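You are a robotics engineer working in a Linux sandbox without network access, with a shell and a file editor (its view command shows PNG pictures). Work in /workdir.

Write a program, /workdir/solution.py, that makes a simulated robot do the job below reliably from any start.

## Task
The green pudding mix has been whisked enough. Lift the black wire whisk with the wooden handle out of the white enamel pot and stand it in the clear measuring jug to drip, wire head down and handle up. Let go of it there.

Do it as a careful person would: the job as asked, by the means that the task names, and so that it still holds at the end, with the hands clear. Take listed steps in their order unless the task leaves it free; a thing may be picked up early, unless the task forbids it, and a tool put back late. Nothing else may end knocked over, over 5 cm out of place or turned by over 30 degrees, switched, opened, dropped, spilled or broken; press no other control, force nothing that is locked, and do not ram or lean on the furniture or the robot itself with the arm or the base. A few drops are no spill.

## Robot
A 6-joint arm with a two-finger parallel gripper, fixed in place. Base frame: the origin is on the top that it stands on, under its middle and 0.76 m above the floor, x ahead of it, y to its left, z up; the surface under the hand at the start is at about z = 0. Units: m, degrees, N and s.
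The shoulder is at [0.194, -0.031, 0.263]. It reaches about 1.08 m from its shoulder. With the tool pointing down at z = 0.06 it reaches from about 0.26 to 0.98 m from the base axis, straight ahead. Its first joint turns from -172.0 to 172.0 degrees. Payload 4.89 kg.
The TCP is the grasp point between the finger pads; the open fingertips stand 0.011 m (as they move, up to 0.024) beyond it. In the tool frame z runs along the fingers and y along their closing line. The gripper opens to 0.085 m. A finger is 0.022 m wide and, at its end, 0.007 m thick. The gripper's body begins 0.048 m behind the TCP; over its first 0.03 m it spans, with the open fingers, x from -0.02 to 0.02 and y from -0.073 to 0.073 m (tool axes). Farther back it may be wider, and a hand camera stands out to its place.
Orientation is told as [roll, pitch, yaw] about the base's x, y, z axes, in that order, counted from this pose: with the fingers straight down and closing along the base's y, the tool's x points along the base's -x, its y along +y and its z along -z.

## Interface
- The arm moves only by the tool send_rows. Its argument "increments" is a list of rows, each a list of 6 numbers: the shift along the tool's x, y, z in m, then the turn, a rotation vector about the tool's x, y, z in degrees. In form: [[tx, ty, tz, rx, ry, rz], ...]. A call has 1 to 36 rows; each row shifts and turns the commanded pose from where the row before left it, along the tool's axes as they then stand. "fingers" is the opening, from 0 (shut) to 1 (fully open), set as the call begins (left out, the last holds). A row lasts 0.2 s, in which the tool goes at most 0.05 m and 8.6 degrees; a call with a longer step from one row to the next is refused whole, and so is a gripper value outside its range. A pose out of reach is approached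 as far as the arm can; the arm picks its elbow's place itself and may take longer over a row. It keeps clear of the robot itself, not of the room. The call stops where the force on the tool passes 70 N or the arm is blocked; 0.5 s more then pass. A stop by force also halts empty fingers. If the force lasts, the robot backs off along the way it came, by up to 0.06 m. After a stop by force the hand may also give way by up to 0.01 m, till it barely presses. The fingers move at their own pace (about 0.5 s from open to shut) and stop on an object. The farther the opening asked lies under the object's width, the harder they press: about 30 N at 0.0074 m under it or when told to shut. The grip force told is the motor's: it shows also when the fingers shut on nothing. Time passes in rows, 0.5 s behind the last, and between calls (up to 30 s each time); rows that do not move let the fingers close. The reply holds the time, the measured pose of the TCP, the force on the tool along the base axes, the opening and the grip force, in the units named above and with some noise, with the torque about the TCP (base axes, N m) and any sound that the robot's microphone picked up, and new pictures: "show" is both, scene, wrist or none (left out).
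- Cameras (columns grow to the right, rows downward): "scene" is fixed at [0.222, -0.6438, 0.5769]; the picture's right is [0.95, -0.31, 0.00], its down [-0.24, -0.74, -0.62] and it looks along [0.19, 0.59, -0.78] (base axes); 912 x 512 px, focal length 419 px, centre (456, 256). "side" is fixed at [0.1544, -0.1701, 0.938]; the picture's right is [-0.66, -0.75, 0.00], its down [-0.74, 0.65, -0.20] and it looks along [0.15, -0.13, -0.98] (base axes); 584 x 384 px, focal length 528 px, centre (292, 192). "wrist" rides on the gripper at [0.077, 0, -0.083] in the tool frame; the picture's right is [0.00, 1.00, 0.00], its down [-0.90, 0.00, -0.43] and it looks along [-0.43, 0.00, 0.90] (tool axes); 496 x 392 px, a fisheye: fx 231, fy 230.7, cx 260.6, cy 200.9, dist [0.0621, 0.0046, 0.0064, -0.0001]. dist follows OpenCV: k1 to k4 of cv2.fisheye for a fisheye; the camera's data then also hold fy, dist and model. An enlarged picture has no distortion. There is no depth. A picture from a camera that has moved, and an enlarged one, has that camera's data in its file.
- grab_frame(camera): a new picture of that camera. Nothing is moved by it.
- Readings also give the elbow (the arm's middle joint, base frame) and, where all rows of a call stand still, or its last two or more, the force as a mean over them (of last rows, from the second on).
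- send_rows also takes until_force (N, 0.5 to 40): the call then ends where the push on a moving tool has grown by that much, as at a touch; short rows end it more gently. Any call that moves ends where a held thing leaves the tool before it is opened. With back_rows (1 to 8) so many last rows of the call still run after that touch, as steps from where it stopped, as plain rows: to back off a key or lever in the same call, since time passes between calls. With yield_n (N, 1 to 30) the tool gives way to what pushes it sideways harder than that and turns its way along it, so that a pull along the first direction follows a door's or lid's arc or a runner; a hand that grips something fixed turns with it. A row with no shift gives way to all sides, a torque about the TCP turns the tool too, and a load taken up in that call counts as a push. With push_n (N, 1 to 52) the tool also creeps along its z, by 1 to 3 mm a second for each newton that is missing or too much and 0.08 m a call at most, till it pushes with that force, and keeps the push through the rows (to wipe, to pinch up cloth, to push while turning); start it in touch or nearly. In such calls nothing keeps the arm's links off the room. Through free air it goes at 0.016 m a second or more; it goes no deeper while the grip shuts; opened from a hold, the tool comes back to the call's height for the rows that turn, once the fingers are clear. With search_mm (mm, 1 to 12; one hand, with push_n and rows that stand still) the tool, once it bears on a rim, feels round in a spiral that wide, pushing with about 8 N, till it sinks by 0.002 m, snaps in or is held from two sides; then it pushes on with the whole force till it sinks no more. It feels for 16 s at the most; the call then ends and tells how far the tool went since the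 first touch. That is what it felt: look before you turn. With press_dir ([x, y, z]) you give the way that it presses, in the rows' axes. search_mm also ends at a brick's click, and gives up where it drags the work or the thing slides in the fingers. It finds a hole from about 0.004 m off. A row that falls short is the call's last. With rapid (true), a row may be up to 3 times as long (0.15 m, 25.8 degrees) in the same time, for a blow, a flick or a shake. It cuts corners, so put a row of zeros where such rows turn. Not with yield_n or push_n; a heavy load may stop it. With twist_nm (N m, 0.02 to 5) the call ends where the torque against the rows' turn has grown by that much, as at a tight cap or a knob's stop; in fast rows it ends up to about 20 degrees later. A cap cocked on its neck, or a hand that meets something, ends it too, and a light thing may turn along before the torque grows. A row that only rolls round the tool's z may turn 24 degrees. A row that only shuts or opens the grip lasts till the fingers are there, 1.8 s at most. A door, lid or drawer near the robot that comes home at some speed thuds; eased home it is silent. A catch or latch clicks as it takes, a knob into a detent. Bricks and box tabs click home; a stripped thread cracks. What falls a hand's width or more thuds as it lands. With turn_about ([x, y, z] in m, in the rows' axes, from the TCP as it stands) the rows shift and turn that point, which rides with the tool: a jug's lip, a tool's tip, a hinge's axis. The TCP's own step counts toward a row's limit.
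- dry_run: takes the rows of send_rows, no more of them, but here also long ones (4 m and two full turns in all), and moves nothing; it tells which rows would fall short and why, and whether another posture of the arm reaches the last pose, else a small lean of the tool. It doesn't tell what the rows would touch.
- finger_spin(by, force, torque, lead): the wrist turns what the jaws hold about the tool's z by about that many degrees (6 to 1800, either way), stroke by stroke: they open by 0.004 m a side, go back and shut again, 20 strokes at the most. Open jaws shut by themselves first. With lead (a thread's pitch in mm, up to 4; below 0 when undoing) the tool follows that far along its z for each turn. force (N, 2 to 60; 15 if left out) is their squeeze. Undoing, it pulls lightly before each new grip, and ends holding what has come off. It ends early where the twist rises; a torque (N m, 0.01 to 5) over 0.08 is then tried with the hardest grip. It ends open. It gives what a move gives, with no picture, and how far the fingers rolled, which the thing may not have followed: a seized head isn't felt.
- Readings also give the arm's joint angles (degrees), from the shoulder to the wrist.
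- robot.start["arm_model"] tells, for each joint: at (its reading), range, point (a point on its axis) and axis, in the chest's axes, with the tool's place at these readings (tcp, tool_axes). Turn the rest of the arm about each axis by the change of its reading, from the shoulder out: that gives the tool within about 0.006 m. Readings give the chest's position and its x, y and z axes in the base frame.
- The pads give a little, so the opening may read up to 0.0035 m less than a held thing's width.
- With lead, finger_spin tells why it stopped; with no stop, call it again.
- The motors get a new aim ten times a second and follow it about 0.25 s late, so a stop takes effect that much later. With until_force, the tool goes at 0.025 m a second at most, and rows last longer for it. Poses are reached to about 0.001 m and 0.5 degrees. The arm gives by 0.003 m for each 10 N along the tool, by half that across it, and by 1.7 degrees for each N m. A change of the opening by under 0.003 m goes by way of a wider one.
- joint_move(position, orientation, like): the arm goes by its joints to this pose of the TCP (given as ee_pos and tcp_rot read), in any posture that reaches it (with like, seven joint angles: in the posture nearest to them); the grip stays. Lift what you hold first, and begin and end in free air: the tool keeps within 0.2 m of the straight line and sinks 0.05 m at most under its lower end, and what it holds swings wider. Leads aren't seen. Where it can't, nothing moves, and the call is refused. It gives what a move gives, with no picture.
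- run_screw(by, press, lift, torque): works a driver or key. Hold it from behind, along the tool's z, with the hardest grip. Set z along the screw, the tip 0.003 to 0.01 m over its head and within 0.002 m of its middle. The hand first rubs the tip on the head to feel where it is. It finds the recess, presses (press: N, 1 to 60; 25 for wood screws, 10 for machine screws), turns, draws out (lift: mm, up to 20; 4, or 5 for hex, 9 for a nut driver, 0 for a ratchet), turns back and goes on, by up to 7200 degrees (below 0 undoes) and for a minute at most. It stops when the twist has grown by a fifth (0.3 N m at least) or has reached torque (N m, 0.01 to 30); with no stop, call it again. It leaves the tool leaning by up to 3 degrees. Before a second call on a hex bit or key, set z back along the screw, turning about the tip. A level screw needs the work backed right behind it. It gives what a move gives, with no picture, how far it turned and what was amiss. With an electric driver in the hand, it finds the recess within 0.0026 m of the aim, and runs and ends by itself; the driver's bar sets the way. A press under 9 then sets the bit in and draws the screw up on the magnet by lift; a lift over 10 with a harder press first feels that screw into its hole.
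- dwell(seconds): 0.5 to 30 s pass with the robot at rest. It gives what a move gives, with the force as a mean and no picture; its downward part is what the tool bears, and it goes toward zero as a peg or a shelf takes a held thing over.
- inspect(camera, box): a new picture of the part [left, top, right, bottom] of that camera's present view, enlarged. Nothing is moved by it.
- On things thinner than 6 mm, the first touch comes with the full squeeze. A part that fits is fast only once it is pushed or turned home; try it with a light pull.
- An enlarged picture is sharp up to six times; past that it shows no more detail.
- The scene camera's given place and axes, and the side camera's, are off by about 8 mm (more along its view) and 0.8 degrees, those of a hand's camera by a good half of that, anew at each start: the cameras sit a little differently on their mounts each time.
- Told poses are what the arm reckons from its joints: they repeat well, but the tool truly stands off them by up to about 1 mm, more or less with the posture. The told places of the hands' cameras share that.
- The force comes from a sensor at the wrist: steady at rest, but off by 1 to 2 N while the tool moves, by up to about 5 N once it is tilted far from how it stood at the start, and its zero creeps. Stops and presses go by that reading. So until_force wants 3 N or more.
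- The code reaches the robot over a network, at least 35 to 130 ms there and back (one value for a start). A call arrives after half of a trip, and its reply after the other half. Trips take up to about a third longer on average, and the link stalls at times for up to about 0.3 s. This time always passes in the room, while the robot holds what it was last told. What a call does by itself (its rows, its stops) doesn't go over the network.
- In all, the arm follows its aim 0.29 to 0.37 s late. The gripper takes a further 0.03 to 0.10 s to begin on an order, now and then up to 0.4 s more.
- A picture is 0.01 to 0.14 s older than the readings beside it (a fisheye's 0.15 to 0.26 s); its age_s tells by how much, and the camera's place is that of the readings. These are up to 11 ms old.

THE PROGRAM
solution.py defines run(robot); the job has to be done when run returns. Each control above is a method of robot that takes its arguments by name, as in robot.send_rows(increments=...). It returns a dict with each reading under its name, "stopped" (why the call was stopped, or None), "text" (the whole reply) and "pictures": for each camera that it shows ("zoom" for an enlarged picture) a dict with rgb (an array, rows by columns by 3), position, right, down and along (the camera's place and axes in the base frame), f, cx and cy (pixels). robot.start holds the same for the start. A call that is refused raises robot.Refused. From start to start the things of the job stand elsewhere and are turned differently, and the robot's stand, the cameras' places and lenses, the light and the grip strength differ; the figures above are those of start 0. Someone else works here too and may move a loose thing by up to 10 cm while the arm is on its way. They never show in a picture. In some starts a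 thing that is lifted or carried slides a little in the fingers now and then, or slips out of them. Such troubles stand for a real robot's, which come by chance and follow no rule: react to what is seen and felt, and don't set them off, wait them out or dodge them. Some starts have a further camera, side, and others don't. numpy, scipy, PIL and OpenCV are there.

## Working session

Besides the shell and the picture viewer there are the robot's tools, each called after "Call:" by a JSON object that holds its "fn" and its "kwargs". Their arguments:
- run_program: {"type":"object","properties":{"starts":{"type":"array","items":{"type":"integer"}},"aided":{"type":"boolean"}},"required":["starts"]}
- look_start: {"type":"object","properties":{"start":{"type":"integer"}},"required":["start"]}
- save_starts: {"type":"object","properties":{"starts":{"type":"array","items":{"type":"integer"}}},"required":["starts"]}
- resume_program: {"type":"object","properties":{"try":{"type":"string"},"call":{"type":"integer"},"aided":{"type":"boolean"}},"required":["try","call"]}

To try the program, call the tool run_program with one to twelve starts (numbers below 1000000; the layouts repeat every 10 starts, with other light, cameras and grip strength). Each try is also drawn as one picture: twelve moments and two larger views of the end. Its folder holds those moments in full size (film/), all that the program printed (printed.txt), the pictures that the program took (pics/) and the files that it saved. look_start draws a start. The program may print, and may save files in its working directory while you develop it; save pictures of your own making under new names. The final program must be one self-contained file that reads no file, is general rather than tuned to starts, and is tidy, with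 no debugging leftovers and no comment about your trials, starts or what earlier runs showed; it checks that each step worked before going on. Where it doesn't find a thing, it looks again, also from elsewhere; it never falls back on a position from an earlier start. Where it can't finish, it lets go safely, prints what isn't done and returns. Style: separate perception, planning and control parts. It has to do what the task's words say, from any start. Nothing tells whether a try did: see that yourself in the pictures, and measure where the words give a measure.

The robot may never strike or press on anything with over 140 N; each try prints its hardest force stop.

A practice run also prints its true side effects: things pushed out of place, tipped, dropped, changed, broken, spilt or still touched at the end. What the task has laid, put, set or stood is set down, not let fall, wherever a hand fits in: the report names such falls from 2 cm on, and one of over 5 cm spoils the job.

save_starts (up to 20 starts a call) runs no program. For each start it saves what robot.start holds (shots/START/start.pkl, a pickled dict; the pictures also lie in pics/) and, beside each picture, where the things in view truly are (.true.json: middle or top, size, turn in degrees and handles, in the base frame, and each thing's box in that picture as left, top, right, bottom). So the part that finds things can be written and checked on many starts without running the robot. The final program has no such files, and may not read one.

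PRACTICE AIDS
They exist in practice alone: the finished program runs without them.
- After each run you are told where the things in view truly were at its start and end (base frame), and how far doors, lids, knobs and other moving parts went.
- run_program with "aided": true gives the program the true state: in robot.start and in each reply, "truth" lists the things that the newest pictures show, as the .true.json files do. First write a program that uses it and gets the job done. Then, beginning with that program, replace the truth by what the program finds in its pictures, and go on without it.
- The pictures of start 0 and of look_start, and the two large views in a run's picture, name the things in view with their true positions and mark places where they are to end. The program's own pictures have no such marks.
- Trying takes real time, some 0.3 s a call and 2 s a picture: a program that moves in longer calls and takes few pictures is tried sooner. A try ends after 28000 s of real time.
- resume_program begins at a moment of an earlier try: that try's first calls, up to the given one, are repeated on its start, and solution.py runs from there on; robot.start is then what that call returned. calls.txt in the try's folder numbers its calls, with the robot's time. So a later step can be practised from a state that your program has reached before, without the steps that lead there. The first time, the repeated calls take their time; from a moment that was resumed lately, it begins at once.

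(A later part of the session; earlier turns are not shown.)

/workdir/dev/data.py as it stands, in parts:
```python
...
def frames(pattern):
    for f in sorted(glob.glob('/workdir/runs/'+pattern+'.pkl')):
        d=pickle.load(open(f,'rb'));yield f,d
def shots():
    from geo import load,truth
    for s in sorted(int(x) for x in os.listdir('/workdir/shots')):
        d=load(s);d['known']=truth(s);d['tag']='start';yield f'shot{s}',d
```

```bash
cd /workdir; ls dev; cat dev/p0_head.py dev/p1_view.py
```

```text
collect.py
core0.py
data.py
explore1.py
explore2.py
geo.py
lib.py
p0_head.py
p1_view.py
p2_plan.py
p3_hand.py
sheet.py
t_plan.py
"""Lift the whisk out of the pot and stand it, head down, in the measuring jug.

Perception fits shape models of the wooden handle and of the clear jug to the pictures.
Planning picks grasps and paths that the arm can reach with room to spare.
Control runs them and checks each step by sight and touch.
Units are metres and degrees, in the base frame unless told otherwise.
"""
from collections import namedtuple
from itertools import product

import cv2
import numpy as np
from scipy import ndimage, optimize
from scipy.spatial.transform import Rotation

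# ---------------------------------------------------------------------------------------
# Shapes and geometry
# ---------------------------------------------------------------------------------------

WHISK_LENGTH = 0.306
HANDLE_LENGTH = 0.125
HANDLE_RADIUS = 0.0125
HEAD_RADIUS = 0.032
HEAD_FROM_TIP = 0.055            # where the wire head is widest

JUG_HEIGHT = 0.145
JUG_FLOOR = 0.004
JUG_RIM_RADIUS = 0.0595
JUG_BASE_RADIUS = 0.0495
JUG_HANDLE_REACH = 0.105

POT_RADIUS = 0.105
POT_HEIGHT = 0.092

UP = np.array([0.0, 0.0, 1.0])
TOOL_DOWN = np.diag([-1.0, 1.0, -1.0])


def unit(v):
    v = np.asarray(v, float)
    return v / np.maximum(np.linalg.norm(v, axis=-1, keepdims=True), 1e-12)


def heading(degrees):
    return np.array([np.cos(np.radians(degrees)), np.sin(np.radians(degrees)), 0.0])


def bearing(v):
    return np.degrees(np.arctan2(v[1], v[0]))


def wrap(degrees):
    return (degrees + 180.0) % 360.0 - 180.0


def turn(axis, degrees):
    return Rotation.from_rotvec(unit(axis) * np.radians(degrees)).as_matrix()


def angle_between(a, b):
    return np.degrees(np.arccos(np.clip(unit(a) @ unit(b), -1.0, 1.0)))


def at_height(point, z):
    return np.array([point[0], point[1], z])


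def flat_distance(a, b):
    return np.hypot(a[0] - b[0], a[1] - b[1])


class Pose(namedtuple("Pose", "p R")):
    """Place of the TCP and the tool's axes as columns."""

    def shifted(self, by):
        return Pose(self.p + by, self.R)

    def backed_off(self, distance):
        return self.shifted(-distance * self.R[:, 2])

    def point(self, in_tool):
        return self.p + self.R @ in_tool

    def turn_to(self, other):
        """Rotation vector, in degrees about this pose's own axes, that leads to the other."""
        return Rotation.from_matrix(self.R.T @ other.R).as_rotvec(degrees=True)


class Whisk(namedtuple("Whisk", "butt axis")):
    """The free end of the handle and the unit vector from the head towards it."""

    def along(self, distance):
        return self.butt - distance * self.axis

    @property
    def head(self):
        return self.along(WHISK_LENGTH - HEAD_FROM_TIP)

    @property
    def tip(self):
        return self.along(WHISK_LENGTH)

    @property
    def elevation(self):
        return 90.0 - angle_between(self.axis, UP)

    def seen_from(self, pose):
        return Whisk(pose.R.T @ (self.butt - pose.p), pose.R.T @ self.axis)

    def carried_by(self, pose):
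        return Whisk(pose.point(self.butt), pose.R @ self.axis)


Jug = namedtuple("Jug", "centre spout")      # middle of the foot, bearing of the spout


# ---------------------------------------------------------------------------------------
# Perception
# ---------------------------------------------------------------------------------------

class View:
    """One picture with its camera: pinhole, or fisheye if it has distortion terms."""

    def __init__(self, picture):
        self.rgb = np.asarray(picture["rgb"], np.float32)
        self.position = np.asarray(picture["position"], float)
        self.axes = unit([picture["right"], picture["down"], picture["along"]])
        self.focal = np.array([picture["f"], picture.get("fy") or picture["f"]])
        self.centre = np.array([picture["cx"], picture["cy"]])
        self.dist = picture.get("dist") if picture.get("model") == "fisheye" else None
        self.size = np.array(self.rgb.shape[1::-1])

    def _bent(self, angle):
        return angle * np.polyval([*self.dist[::-1], 1.0], angle * angle)

    def project(self, points):
        """Pixel (column, row) of each point; far outside the picture for those behind it."""
        local = (points - self.position) @ self.axes.T
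        across, depth = local[..., :2], local[..., 2:]
        if self.dist is None:
            plane = across / np.maximum(depth, 1e-4)
        else:
            off = np.maximum(np.linalg.norm(across, axis=-1, keepdims=True), 1e-9)
            plane = across / off * self._bent(np.minimum(np.arctan2(off, depth), 1.6))
        return plane * self.focal + self.centre

    def rays(self, pixels):
        plane = (np.asarray(pixels, float) - self.centre) / self.focal
        if self.dist is not None:
            off = np.maximum(np.linalg.norm(plane, axis=-1, keepdims=True), 1e-9)
            angles = np.linspace(0.0, 1.5, 200)
            plane = plane / off * np.tan(np.interp(off, self._bent(angles), angles))
        return unit(np.concatenate([plane, np.ones_like(plane[..., :1])], axis=-1) @ self.axes)

    def on_plane(self, pixels, z):
        rays = self.rays(pixels)
        return self.position + rays * (z - self.position[2]) / np.minimum(rays[..., 2:], -1e-6)

    def pixel_size(self, point):
        return np.linalg.norm(point - self.position, axis=-1) / self.focal[0]
```

```bash
cd /workdir; cat dev/p2_plan.py dev/p3_hand.py
```

```text
# ---------------------------------------------------------------------------------------
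# Planning
# ---------------------------------------------------------------------------------------

Scene = namedtuple("Scene", "pot jug")       # where they stand, or None if not known

STAND_LOW = np.array([-0.135, -0.225, 0.0])  # the robot's own plate and camera pole
STAND_HIGH = np.array([0.160, 0.150, 0.102])
POLE = np.array([-0.085, -0.175, 0.0])
POLE_RADIUS = 0.03
CAMERA_IN_TOOL = np.array([0.077, 0.0, -0.083])
CAMERA_AXIS = np.array([-0.43, 0.0, 0.90])
PALM_DEPTH = 0.048

CLUTTER_HEIGHT = 0.21                        # cartons and bottles on the counter
TRAVEL_HEIGHT = 0.32
APPROACH = 0.09
RETREAT = 0.11
REST_LEAN = 17.0                             # nearly touches the rim of the jug


class Arm:
    """Kinematics of the arm in its elbow-up posture, and its room to move."""

    def __init__(self, start):
        model = start["arm_model"]
        points = np.delete(np.array(model["point"]), 2, axis=0)
        axes = unit(np.delete(np.array(model["axis"]), 2, axis=0))
        across = axes[1]
        self.low, self.high = np.delete(np.array(model["range"]), 2, axis=0).T
        self.shoulder = points[0] + UP * start["chest position"][2]
        self.upper = np.linalg.norm(np.cross(points[2] - points[1], across))
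        self.fore = np.linalg.norm(np.cross(points[3] - points[2], across))
        self.side = (points[5] - points[0]) @ across
        self.wrist = abs((points[5] - points[4]) @ axes[4])
        self.tool = (np.array(model["tcp"]) - points[4]) @ axes[5]

    def solve(self, poses):
        """Joint angles (NaN out of reach) and the points and axes of the links."""
        p = np.array([pose.p for pose in poses])
        R = np.array([pose.R for pose in poses])
        z = R[:, :, 2]
        wrist = p - self.tool * z
        rel = wrist - self.shoulder
        with np.errstate(invalid="ignore"):
            pan = (np.arctan2(rel[:, 1], rel[:, 0])
                   - np.arcsin(self.side / np.hypot(rel[:, 0], rel[:, 1])))
            ahead = np.stack([np.cos(pan), np.sin(pan), 0 * pan], axis=1)
            across = np.cross(UP, ahead)
            out = unit(np.cross(z, across))
            pitch = np.arctan2(-out[:, 2], np.sum(out * ahead, axis=1))
            fore_end = rel - self.wrist * out - self.side * across
            r, h = np.sum(fore_end * ahead, axis=1), fore_end[:, 2]
            bend = np.arccos((r * r + h * h - self.upper ** 2 - self.fore ** 2)
                             / (2 * self.upper * self.fore))
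        lift = np.arctan2(r, h) - np.arctan2(self.fore * np.sin(bend),
                                             self.upper + self.fore * np.cos(bend))
        swing = np.arccos(np.clip(np.sum(z * across, axis=1), -1, 1))
        roll = np.arctan2(-np.sum(R[:, :, 1] * out, axis=1), -np.sum(R[:, :, 0] * out, axis=1))
        q = np.degrees(np.stack([pan, lift, bend, lift + bend - pitch, swing, -roll], axis=1))
        q[:, 0] = wrap(q[:, 0])
        elbow = self.upper * (ahead * np.sin(lift)[:, None] + UP * np.cos(lift)[:, None])
        links = dict(p=p, R=R, wrist=wrist, out=out, across=across,
                     elbow=self.shoulder + elbow, fore_end=self.shoulder + fore_end)
        return q, links

    def angles(self, pose):
        return self.solve([pose])[0][0]

    def orientation(self, q):
        return (turn(UP, q[0]) @ turn([0, 1, 0], q[1] + q[2] - q[3])
                @ turn([-1, 0, 0], q[4] - 90.0) @ turn(-UP, q[5]) @ TOOL_DOWN)

    def rate(self, poses, scene, held=None):
        """Cost of a path: 0 with ample room, infinite where it cannot be followed."""
        q, links = self.solve(poses)
        if np.isnan(q).any() or np.abs(np.diff(q, axis=0)).max(initial=0.0) > 90.0:
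            return np.inf
        slack = np.minimum(q - self.low, self.high - q).min(axis=0)
        slack[1] = min(slack[1], q[:, 1].min() + 40.0)       # elbow swung out behind the stand
        slack[2] = min(slack[2], q[:, 2].min() - 12.0)       # arm stretched straight
        slack[4] = min(slack[4], q[:, 4].min() - 15.0, 165.0 - q[:, 4].max())
        body, surroundings, lowest = self._room(links, scene, held)
        if slack.min() < 2.0 or body < 0.0 or surroundings < 0.0:
            return np.inf
        return (np.sum(np.maximum(0.0, 1.0 - slack / 14.0) ** 2)
                + 3.0 * max(0.0, 1.0 - body / 0.05) ** 2
                + 3.0 * max(0.0, 1.0 - surroundings / 0.03) ** 2
                + max(0.0, CLUTTER_HEIGHT + 0.02 - lowest) / 0.03)

    def _room(self, links, scene, held):
        """Least gaps to the robot itself and to the surroundings; the wrist's lowest point."""
        p, R, wrist, out = links["p"], links["R"], links["wrist"], links["out"]
        across, elbow, fore_end = links["across"], links["elbow"], links["fore_end"]
        housings = [(fore_end + t * across, 0.047) for t in (-0.02, 0.05)]
        housings += [(wrist - t * out, 0.047) for t in (0.125, 0.06, 0.0)]
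        housings += [(wrist + t * R[:, :, 2], 0.045) for t in (-0.025, 0.05, 0.09)]
        hand = [(p + R @ np.array(centre), radius) for centre, radius in (
            ((0, 0, -0.12), 0.062), ((0, 0, -0.08), 0.04), (CAMERA_IN_TOOL, 0.035),
            ((0, 0.05, -0.05), 0.025), ((0, -0.05, -0.05), 0.025))]
        load = [] if held is None else [(p + R @ held.head, HEAD_RADIUS + 0.01),
                                        (p + R @ held.along(0.15), 0.02)]
        foot, offset = self.shoulder * [1, 1, 0], self.side * across
        pole = (POLE, POLE + 1.5 * UP, POLE_RADIUS)
        trunk = [(foot, self.shoulder + 0.02 * UP, 0.066), pole,
                 (self.shoulder, self.shoulder + 1.15 * offset, 0.066),
                 (self.shoulder + offset, elbow + offset, 0.055)]
        upper = [(self.shoulder + offset + t * (elbow - self.shoulder), 0.062)
                 for t in (0.0, 0.3, 0.6, 1.0)] + [(elbow, 0.062)]
        body = min(gap_to_rods(housings + hand + load, trunk), gap_to_rods(upper, [pole]),
                   gap_to_rods(hand + load, [(elbow, fore_end, 0.042)]))

        centres, radii = stack_balls(housings + hand)
        beside = np.maximum(np.maximum(STAND_LOW - centres, centres - STAND_HIGH), 0.0)
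        gaps = [centres[..., 2], np.linalg.norm(beside, axis=-1)]
        if scene.pot is not None:
            gaps.append(gap_to_drum(centres, scene.pot, POT_RADIUS, POT_HEIGHT))
        if scene.jug is not None:
            gaps.append(gap_to_drum(centres, scene.jug.centre, JUG_RIM_RADIUS + 0.01, JUG_HEIGHT))
            grip = scene.jug.centre - heading(scene.jug.spout) * (JUG_HANDLE_REACH - 0.025)
            gaps.append(gap_to_drum(centres, grip, 0.03, JUG_HEIGHT - 0.01))
        lowest = min(centre[:, 2].min() - radius for centre, radius in housings[:5])
        return body, (np.min(gaps, axis=0) - radii).min(), lowest


def stack_balls(balls):
    return np.array([centre for centre, _ in balls]), np.array([[radius] for _, radius in balls])


def gap_to_rods(balls, rods):
    centres, radii = stack_balls(balls)
    gaps = []
    for a, b, radius in rods:
        t = np.sum((centres - a) * (b - a), axis=-1) / np.sum((b - a) ** 2, axis=-1)
        nearest = a + np.clip(t, 0.0, 1.0)[..., None] * (b - a)
        gaps.append((np.linalg.norm(centres - nearest, axis=-1) - radii - radius).min())
    return min(gaps)


def gap_to_drum(points, centre, radius, height):
    beside = np.hypot(points[..., 0] - centre[0], points[..., 1] - centre[1]) - radius
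    return np.hypot(np.maximum(beside, 0.0), np.maximum(points[..., 2] - height, 0.0))


def straight(a, b, pivot=np.zeros(3), steps=8):
    """Poses from a to b along which the pivot, a point of the tool, goes in a straight line."""
    rotation = a.turn_to(b)
    path = []
    for t in np.linspace(0.0, 1.0, steps + 1):
        R = a.R @ Rotation.from_rotvec(t * rotation, degrees=True).as_matrix()
        path.append(Pose((1 - t) * a.point(pivot) + t * b.point(pivot) - R @ pivot, R))
    return path


def swept(arm, a, b, bow, pivot=np.zeros(3), steps=16):
    """Poses from a to b, turning as the joints allow.

    With bow 0 the pivot goes in a straight line, with bow 1 in an arc round the robot.
    """
    qa, qb = arm.solve([a, b])[0]
    if np.isnan(qa).any() or np.isnan(qb).any():
        return straight(a, b, pivot, steps)
    first, last = a.point(pivot) - arm.shoulder, b.point(pivot) - arm.shoulder
    path = []
    for t in np.linspace(0.0, 1.0, steps + 1):
        line = (1 - t) * first + t * last
        radius = (1 - t) * np.hypot(*first[:2]) + t * np.hypot(*last[:2])
        arc = at_height(radius * heading((1 - t) * bearing(first) + t * bearing(last)), line[2])
        R = arm.orientation((1 - t) * qa + t * qb)
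        path.append(Pose(arm.shoulder + (1 - bow) * line + bow * arc - R @ pivot, R))
    return path


def cheapest(options):
    """The (cost, plan) of least cost; the plan is None if none is feasible."""
    cost, plan = min(options, key=lambda option: option[0], default=(np.inf, None))
    return (cost, plan) if np.isfinite(cost) else (np.inf, None)


def plan_travel(arm, a, b, scene, held=None):
    """A level way between two poses in free air."""
    pivot = np.zeros(3) if held is None else held.head
    options = []
    for bow in (0.0, 0.5, 1.0, 1.5):
        path = swept(arm, a, b, bow, pivot)
        options.append((arm.rate(path, scene, held) + 0.3 * bow, path))
        if options[-1][0] < 0.3 * bow + 0.15:
            break
    return cheapest(options)


def looking_down(yaw):
    return turn(UP, yaw) @ TOOL_DOWN


def plan_view(arm, here, target, height, scene, held=None, yaw=None):
    """A way to hold the hand camera over a target, with the fingers out of its view."""
    options = []
    for choice, aside in product(range(-180, 180, 15), (0.02, 0.09)):
        R = looking_down(choice)
        goal = Pose(at_height(target - aside * heading(choice), height) - R @ CAMERA_IN_TOOL, R)
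        wanted = arm.angles(here)[5] - arm.angles(goal)[5] if yaw is None else wrap(choice - yaw)
        options.append((arm.rate([goal], scene, held) + abs(wanted) / 200.0 + 3.0 * aside, goal))
    options = sorted((option for option in options if np.isfinite(option[0])), key=lambda o: o[0])
    ways = [(cost, plan_travel(arm, here, goal, scene, held)) for cost, goal in options[:4]]
    return cheapest([(cost + way[0], way[1]) for cost, way in ways])[1]


def grasp_pose(whisk, slant, roll):
    """Grasp near the butt, the fingers at slant to the handle and the camera facing the head."""
    over = turn(whisk.axis, roll) @ unit(UP - whisk.axis * whisk.axis[2])
    sine, cosine = np.sin(np.radians(slant)), np.cos(np.radians(slant))
    z = -cosine * whisk.axis - sine * over
    x = -sine * whisk.axis + cosine * over
    room = PALM_DEPTH - 0.009 - HANDLE_RADIUS * sine
    from_butt = min(0.06, room / max(cosine, 0.1))
    return Pose(whisk.along(from_butt), np.column_stack([x, np.cross(z, x), z]))


def holding(held, head, yaw, lean):
    """The pose that puts the held whisk's head there, its handle leaning towards yaw."""
    R = looking_down(yaw)
    wanted = UP * np.cos(np.radians(lean)) + heading(yaw) * np.sin(np.radians(lean))
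    now = R @ held.axis
    R = turn(np.cross(now, wanted), angle_between(now, wanted)) @ R
    return Pose(head - R @ held.head, R)


def carrying_lean(held):
    """The lean of the whisk that leaves the tool upright, or nearly so."""
    return min(angle_between(held.axis, -UP), 50.0)


def plan_lift(arm, here, held, scene):
    """Up off its support, then turned head down with the head kept over the same spot."""
    whisk = held.carried_by(here)
    clear = here.shifted(0.03 * UP)
    options = []
    for swing, head_height in product((0, 15, -15, 30, -30, 60, -60), (0.26, 0.225)):
        top = holding(held, at_height(whisk.head, head_height), bearing(whisk.axis) + swing,
                      carrying_lean(held))
        path = [here] + straight(clear, top, held.head)
        options.append((arm.rate(path, scene) + abs(swing) / 60.0 + 8.0 * (0.26 - head_height), path))
        if options[-1][0] < 0.2:
            break
    return cheapest(options)


def plan_grasp(arm, whisk, scene):
    """The grasp that suits the approach and the lift best.

    A small slant keeps the head in the hand camera's view and the tool nearly upright at the jug.
    """
    on_counter = whisk.butt[2] < 0.06
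    rolls = (0, 10, -10) if on_counter else (0, 12, -12, 25, -25, 40, -40)
    options = []
    for slant, roll in product((26, 31, 36, 43, 50, 57, 64, 72, 80, 90), rolls):
        grasp = grasp_pose(whisk, slant, roll)
        tilt = angle_between(grasp.R[:, 2], -UP)
        if tilt < 48.0:
            cost = (slant - 26) / 15.0 + abs(roll) / 60.0 + max(0.0, tilt - 35.0) / 15.0
            way_in = straight(grasp.backed_off(APPROACH), grasp, steps=2)
            options.append((cost + arm.rate(way_in, scene), grasp))
    options = sorted((option for option in options if np.isfinite(option[0])), key=lambda o: o[0])
    return cheapest([(cost + 0.5 * plan_lift(arm, grasp, whisk.seen_from(grasp), scene)[0], grasp)
                     for cost, grasp in options[:10]])[1]


class Placing(namedtuple("Placing", "yaw lean_to first_lean stand_off")):
    """The hand's yaw at the jug and the bearing for the handle to lean in.

    The whisk arrives with first_lean and by stand_off short of the jug, for the camera to see it.
    """

    def over(self, held, jug, head_height):
        head = at_height(jug.centre - self.stand_off * heading(self.yaw), head_height)
        return holding(held, head, self.yaw, self.first_lean)

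    def upright(self, held, jug, tip_height):
        return holding(held, at_height(jug.centre, tip_height + HEAD_FROM_TIP), self.yaw, 0.0)

    def leaned(self, held, upright, lean=REST_LEAN):
        R = turn(np.cross(UP, heading(self.lean_to)), lean) @ upright.R
        return Pose(upright.point(held.head) - R @ held.head, R)

    def stages(self, held, jug):
        poses = [self.upright(held, jug, z) for z in (JUG_HEIGHT + 0.025, 0.08, 0.0)]
        resting = self.leaned(held, poses[-1])
        return poses + [resting, resting.backed_off(RETREAT)]


def view_angle(pose, point):
    """How far from the middle of the hand camera's picture a point lies."""
    return angle_between(pose.R @ CAMERA_AXIS, point - pose.point(CAMERA_IN_TOOL))


def plan_placing(arm, here, held, scene):
    """How to stand the whisk in the jug, and the way to the pose over it.

    The handle best leans away from the hand, and onto neither the spout nor the jug's handle.
    """
    jug, roll = scene.jug, arm.angles(here)[5]
    head_height = max(held.carried_by(here).head[2], 0.225)
    options = []
    for yaw in range(-180, 180, 15):
        endings, arrivals = [], []
        for aside in (0, 40, -40, 75, -75):
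            from_spout = abs(wrap(yaw + aside - jug.spout))
            cost = abs(aside) / 60.0 + 0.8 * (from_spout < 45.0) + 0.3 * (from_spout > 140.0)
            stages = Placing(yaw, yaw + aside, 0.0, 0.0).stages(held, jug)
            endings.append((cost + arm.rate(stages, scene), yaw + aside))
        ending_cost, lean_to = cheapest(endings)
        if lean_to is None:
            continue
        for share, stand_off in product((1.0, 0.5, 0.0), (0.0, 0.05, 0.10)):
            placing = Placing(yaw, lean_to, share * carrying_lean(held), stand_off)
            over = placing.over(held, jug, head_height)
            way_down = straight(over, placing.stages(held, jug)[0], held.head, steps=3)
            cost = (arm.rate(way_down, scene, held) + abs(arm.angles(over)[5] - roll) / 150.0
                    + max(0.0, view_angle(over, at_height(jug.centre, JUG_HEIGHT)) - 30.0) / 10.0
                    + 3.0 * stand_off + 0.2 * (1.0 - share))
            arrivals.append((ending_cost + cost, placing, over))
        options += [arrival for arrival in arrivals if np.isfinite(arrival[0])]
    options.sort(key=lambda option: option[0])
    ways = []
    for cost, placing, over in options[:40]:
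        if cost < cheapest(ways)[0]:
            extra, way = plan_travel(arm, here, over, scene, held)
            ways.append((cost + extra, (placing, way)))
    return cheapest(ways)[1]


# ---------------------------------------------------------------------------------------
# Control
# ---------------------------------------------------------------------------------------

MAX_ROWS = 36
ROW_TIME = 0.2
FULL_OPENING = 0.085


class Setback(Exception):
    """A step did not work out; the job is taken up again from what is seen then."""


class Hand:
    """Moves the tool along paths of poses and keeps the latest readings."""

    def __init__(self, robot):
        self.robot = robot
        self.reading = robot.start
        self.aim = self.pose

    @property
    def pose(self):
        R = Rotation.from_euler("xyz", self.reading["tcp_rot"], degrees=True).as_matrix()
        return Pose(np.array(self.reading["ee_pos"], float), R @ TOOL_DOWN)

    @property
    def gap(self):
        return self.reading["finger_gap"]

    def move(self, path, speed=0.2, until_force=None):
        """Follow the poses; tell whether the last one was reached without a stop."""
        options = {} if until_force is None else {"until_force": until_force}
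        for poses in self._timed([self.aim] + list(path), speed, eased=until_force is None):
            rows = [[*map(float, a.R.T @ (b.p - a.p)), *map(float, a.turn_to(b))]
                    for a, b in zip([self.aim] + poses, poses)]
            self.reading = self.robot.send_rows(increments=rows, **options)
            self.aim, pose = poses[-1], self.pose
            missed = max(np.linalg.norm(pose.p - self.aim.p) / 0.004,
                         np.linalg.norm(pose.turn_to(self.aim)) / 1.5)
            if self.reading["stopped"] or missed > 1.0:
                self.aim = pose
            if self.reading["stopped"] or missed > 2.5:
                return False
        return True

    def set_fingers(self, gap):
        self.reading = self.robot.send_rows(increments=[[0.0] * 6] * 3, fingers=gap / FULL_OPENING)

    def rest(self, seconds):
        self.reading = self.robot.dwell(seconds=seconds)

    @staticmethod
    def _timed(path, speed, eased):
        """The path cut into rows, as one list of poses for each call."""
        shift, twist = speed * ROW_TIME, min(7.0, 200.0 * speed * ROW_TIME)
        lengths = [max(np.linalg.norm(b.p - a.p) / shift, np.linalg.norm(a.turn_to(b)) / twist, 1e-6)
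                   for a, b in zip(path, path[1:])]
        marks = np.r_[0.0, np.cumsum(lengths)]
        calls = int(marks[-1] // (MAX_ROWS - 4)) + 1
        share = marks[-1] / calls
        ramp = [0.25, 0.5, 0.75] if eased else []
        rates = ramp + [1.0] * max(int(np.ceil(share - 2 * sum(ramp))), 0 if eased else 1) + ramp[::-1]
        for call in range(calls):
            poses = []
            for mark in share * (call + np.cumsum(rates) / sum(rates)):
                i = min(np.searchsorted(marks, mark, side="right") - 1, len(lengths) - 1)
                t, a, b = (mark - marks[i]) / lengths[i], path[i], path[i + 1]
                R = a.R @ Rotation.from_rotvec(t * a.turn_to(b), degrees=True).as_matrix()
                poses.append(Pose(a.p + t * (b.p - a.p), R))
            yield poses
```

```bash
cd /workdir; cat dev/collect.py dev/data.py dev/geo.py dev/sheet.py; ls runs runs/004_start20
```

```text
import pickle
class Rec:
    def __init__(self, robot):
        self.robot = robot; self.known = {}; self.n = 0; self.note(robot.start, 'start')
    def note(self, r, tag):
        for t in r.get('truth') or []:
            self.known[t['name']] = t
        seen = [t['name'] for t in r.get('truth') or []]
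        pickle.dump(dict(r, known=dict(self.known), seen=seen, tag=tag), open(f'{self.n:02d}_{tag}.pkl', 'wb')); self.n += 1
        w = self.known['whisk']; j = self.known['jug']
        print(tag, r.get('time'), 'whisk', w['centre'], w['yaw'], w['tilt'], 'whisk' in seen, 'jug', j['top'][:2], j['yaw'], self.known.get('measuring jug', {}).get('tilt'), 'pot', self.known.get('enamel pot', {}).get('centre'))
    def snap(self, tag, *cams):
        for c in cams or ('wrist',):
            self.note(self.robot.grab_frame(camera=c), tag + '_' + c)
    @property
    def whisk(self):
        w = self.known['whisk']; e = np.radians(w['tilt'])
        u = heading(w['yaw']) * np.cos(e) + UP * np.sin(e)
        return Whisk(np.array(w['centre']) + 0.153 * u, u)
    @property
    def jug(self):
        j = self.known['jug']; return Jug(at_height(j['top'], 0), j['yaw'] + 180)

def run(robot):
    hand = Hand(robot); arm = Arm(robot.start); rec = Rec(robot)
    def mv(path, *a, **k):
        ok = hand.move(path, *a, **k)
        r = hand.reading
        print('   move', ok, r['time'], r['ee_pos'], r['stopped'], r['wrist_force'], r['finger_gap'], [l for l in r['text'].split('\n') if 'sound' in l or 'heard' in l])
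        return ok
    pot = at_height(rec.whisk.head, 0)
    for attempt in range(3):
        sc = Scene(pot, rec.jug)
        mv([Pose(at_height(hand.aim.p, max(hand.aim.p[2], TRAVEL_HEIGHT)), hand.aim.R)])
        mv(plan_view(arm, hand.aim, rec.jug.centre, 0.42, sc)); rec.snap('vjug', 'wrist', 'scene')
        mv(plan_view(arm, hand.aim, rec.whisk.along(0.12), 0.42, sc, yaw=bearing(rec.whisk.axis))); rec.snap('vwhisk', 'wrist')
        for k in range(3):
            sc = Scene(pot, rec.jug); w = rec.whisk
            g = plan_grasp(arm, w, sc)
            mv(swept(arm, hand.aim, g.backed_off(APPROACH), 0)); rec.snap('pre')
            if np.linalg.norm(rec.whisk.butt - w.butt) < 0.005: break
        mv([g], 0.06); rec.snap('at')
        hand.set_fingers(0)
        held = rec.whisk.seen_from(hand.pose)
        print('slant', angle_between(held.axis, -UP), hand.gap)
        def inhand():
            h = rec.whisk.seen_from(hand.pose); print('   inhand', h.butt.round(4), h.axis.round(3), h.tip.round(4)); return h
        inhand()
        ok = mv(plan_lift(arm, hand.aim, held, sc)[1], 0.1)
        hand.rest(2); rec.snap('lifted', 'wrist', 'scene'); held = inhand()
        if ok and hand.gap > 0.015:
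            sc = Scene(pot, rec.jug)
            pl, way = plan_placing(arm, hand.aim, held, sc)
            ok = mv(way, 0.13); rec.snap('over', 'wrist', 'scene'); held = inhand()
        if ok and hand.gap > 0.015:
            ok = mv(straight(hand.aim, pl.upright(held, rec.jug, JUG_HEIGHT + 0.025), held.head), 0.1); rec.snap('upright'); held = inhand()
        if ok and hand.gap > 0.015:
            ok = mv(straight(hand.aim, pl.upright(held, rec.jug, JUG_HEIGHT + 0.025), held.head), 0.1)
            ok = mv([pl.upright(held, rec.jug, 0.07)], 0.06); rec.snap('half'); held = inhand()
        if ok and hand.gap > 0.015:
            mv([pl.upright(held, rec.jug, 0.025)], 0.06)
            mv([pl.upright(held, rec.jug, -0.015)], 0.012, until_force=3); rec.snap('touch'); inhand()
            mv([hand.aim.shifted(0.002 * UP)], 0.03)
            mv(straight(hand.aim, pl.leaned(held, hand.aim), held.head), 0.05); rec.snap('leaned'); inhand()
            hand.set_fingers(0.04); hand.set_fingers(0.085)
            mv([hand.aim.backed_off(RETREAT)], 0.06); rec.snap('end', 'wrist', 'scene')
            return
        hand.set_fingers(0.085); hand.rest(2); rec.snap('lost', 'wrist', 'scene')
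import pickle,glob,json,numpy as np,os
def frames(pattern):
    for f in sorted(glob.glob('/workdir/runs/'+pattern+'.pkl')):
        d=pickle.load(open(f,'rb'));yield f,d
def shots():
    from geo import load,truth
    for s in sorted(int(x) for x in os.listdir('/workdir/shots')):
        d=load(s);d['known']=truth(s);d['tag']='start';yield f'shot{s}',d
import numpy as np,pickle,cv2,json,glob
def load(s): return pickle.load(open(f'/workdir/shots/{s}/start.pkl','rb'))
def truth(s):
    th={}
    for f in glob.glob(f'/workdir/shots/{s}/pics/*.true.json'):
        for t in json.load(open(f))['things']: th[t['name']]=t
    return th
def ray(p,u,v):
    d=np.array(p['right'])*(u-p['cx'])/p['f']+np.array(p['down'])*(v-p['cy'])/p['f']+np.array(p['along'])
    return d/np.linalg.norm(d)
def hit(p,u,v,z):
    d=ray(p,u,v);o=np.array(p['position']);return o+d*(z-o[2])/d[2]
def tri(obs):
    A=np.zeros((3,3));b=np.zeros(3)
    for p,u,v in obs:
        d=ray(p,u,v);M=np.eye(3)-np.outer(d,d);A+=M;b+=M@np.array(p['position'])
    return np.linalg.solve(A,b)
import sys,glob,cv2,numpy as np
out=sys.argv[1];cols=int(sys.argv[2]);fs=sys.argv[3:]
ims=[]
for f in fs:
    i=cv2.imread(f);s=min(496/i.shape[1],392/i.shape[0]);i=cv2.resize(i,None,fx=s,fy=s,interpolation=cv2.INTER_AREA)
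    c=np.zeros((392,496,3),np.uint8);c[:i.shape[0],:i.shape[1]]=i[:392,:496]
    cv2.putText(c,f.split('/')[-1][:-4],(4,14),0,.5,(0,255,255),1);ims.append(c)
while len(ims)%cols: ims.append(ims[0]*0)
cv2.imwrite(out,np.vstack([np.hstack(ims[i:i+cols]) for i in range(0,len(ims),cols)]))
runs:
002_start6
003_start3
004_start20
004_start21
004_start24
004_start27
004_start29
004_start38

runs/004_start20:
00_start.pkl
01_vjug_wrist.pkl
02_vjug_scene.pkl
03_vwhisk_wrist.pkl
04_pre_wrist.pkl
05_at_wrist.pkl
06_lifted_wrist.pkl
07_lifted_scene.pkl
08_over_wrist.pkl
09_over_scene.pkl
10_upright_wrist.pkl
11_half_wrist.pkl
12_touch_wrist.pkl
13_leaned_wrist.pkl
14_end_wrist.pkl
15_end_scene.pkl
calls.txt
film
film.png
pics
printed.txt
solution.py
```

```bash
cd /workdir; ls runs/004_start20/pics; python3 - <<'E'
import sys;sys.path.insert(0,'dev')
from data import *
import cv2
ims=[]
for f,d in frames('004*/*vjug_wrist'):
    ims.append(d['pictures']['wrist']['rgb'][...,::-1])
cv2.imwrite('/tmp/a.png',np.vstack([np.hstack(ims[:3]),np.hstack(ims[3:6])]))
print({k:v for k,v in d['pictures']['wrist'].items() if k!='rgb'})
print(d['known']['whisk'],d['known']['jug'],d['known'].keys())
E
```

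```text
000_scene.json
000_scene.png
000_side.json
000_side.png
000_wrist.json
000_wrist.png
004_wrist.json
004_wrist.png
005_scene.json
005_scene.png
007_wrist.json
007_wrist.png
010_wrist.json
010_wrist.png
012_wrist.json
012_wrist.png
018_wrist.json
018_wrist.png
019_scene.json
019_scene.png
022_wrist.json
022_wrist.png
023_scene.json
023_scene.png
025_wrist.json
025_wrist.png
029_wrist.json
029_wrist.png
033_wrist.json
033_wrist.png
037_wrist.json
037_wrist.png
042_wrist.json
042_wrist.png
043_scene.json
043_scene.png
{'position': array([0.2759, 0.1276, 0.4196]), 'right': array([-0.2602,  0.9655, -0.0039]), 'down': array([0.8704, 0.2363, 0.432 ]), 'along': array([ 0.418 ,  0.109 , -0.9019]), 'f': 231.0, 'cx': 260.6, 'cy': 200.9, 'fy': 230.7, 'dist': array([ 0.0621,  0.0046,  0.0064, -0.0001]), 'model': 'fisheye', 'age_s': 0.179}
{'name': 'whisk', 'centre': [0.499, 0.279, 0.083], 'size': [0.306, 0.063, 0.061], 'yaw': -157.0, 'tilt': 25, 'foot_top_z': [-0.01, 0.175]} {'name': 'jug', 'top': [0.296, 0.133, 0.004], 'size': [0.072, 0.072], 'yaw': -126.0} dict_keys(['whisk', 'jug', 'orange pudding cup', 'yellow pudding cup', 'red pudding cup', 'lid', 'white pudding cup', 'blue pudding cup', 'pandan essence bottle', 'agar box flap', 'purple pudding cup', 'long life milk carton', 'empty agar box', 'measuring jug', 'enamel pot'])
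```

View /tmp/a.png

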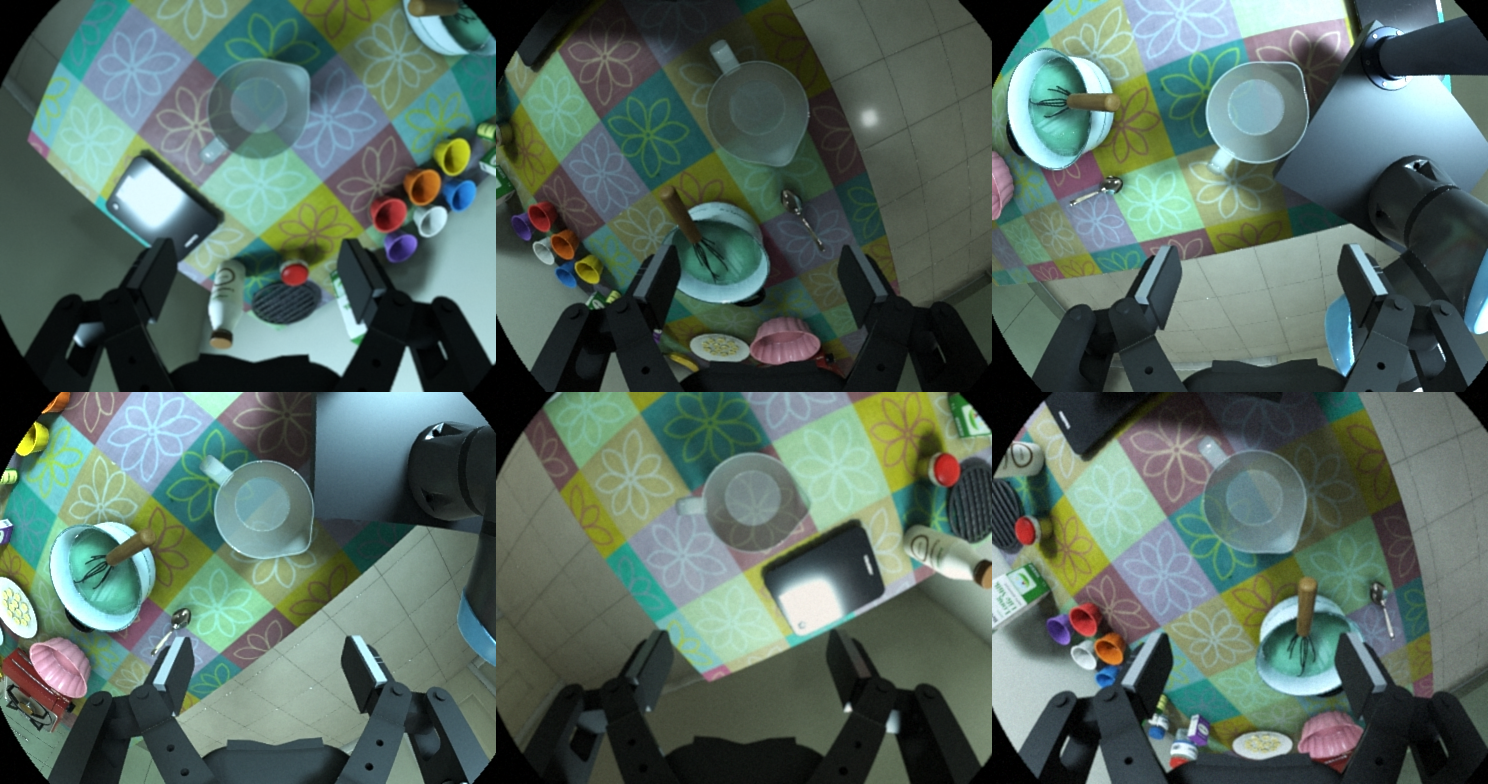

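```bash
cd /workdir; python3 - <<'E'
import sys;sys.path.insert(0,'dev')
from data import *
import cv2
ims=[]
for f,d in shots():
    s=int(f[4:])
    if s in (41,42,44,45,47,48):
        ims.append(d['pictures']['scene']['rgb'][...,::-1])
cv2.imwrite('/tmp/a.png',np.vstack([np.hstack(ims[i:i+2]) for i in (0,2,4)]))
E
```

```text
(no output)
```

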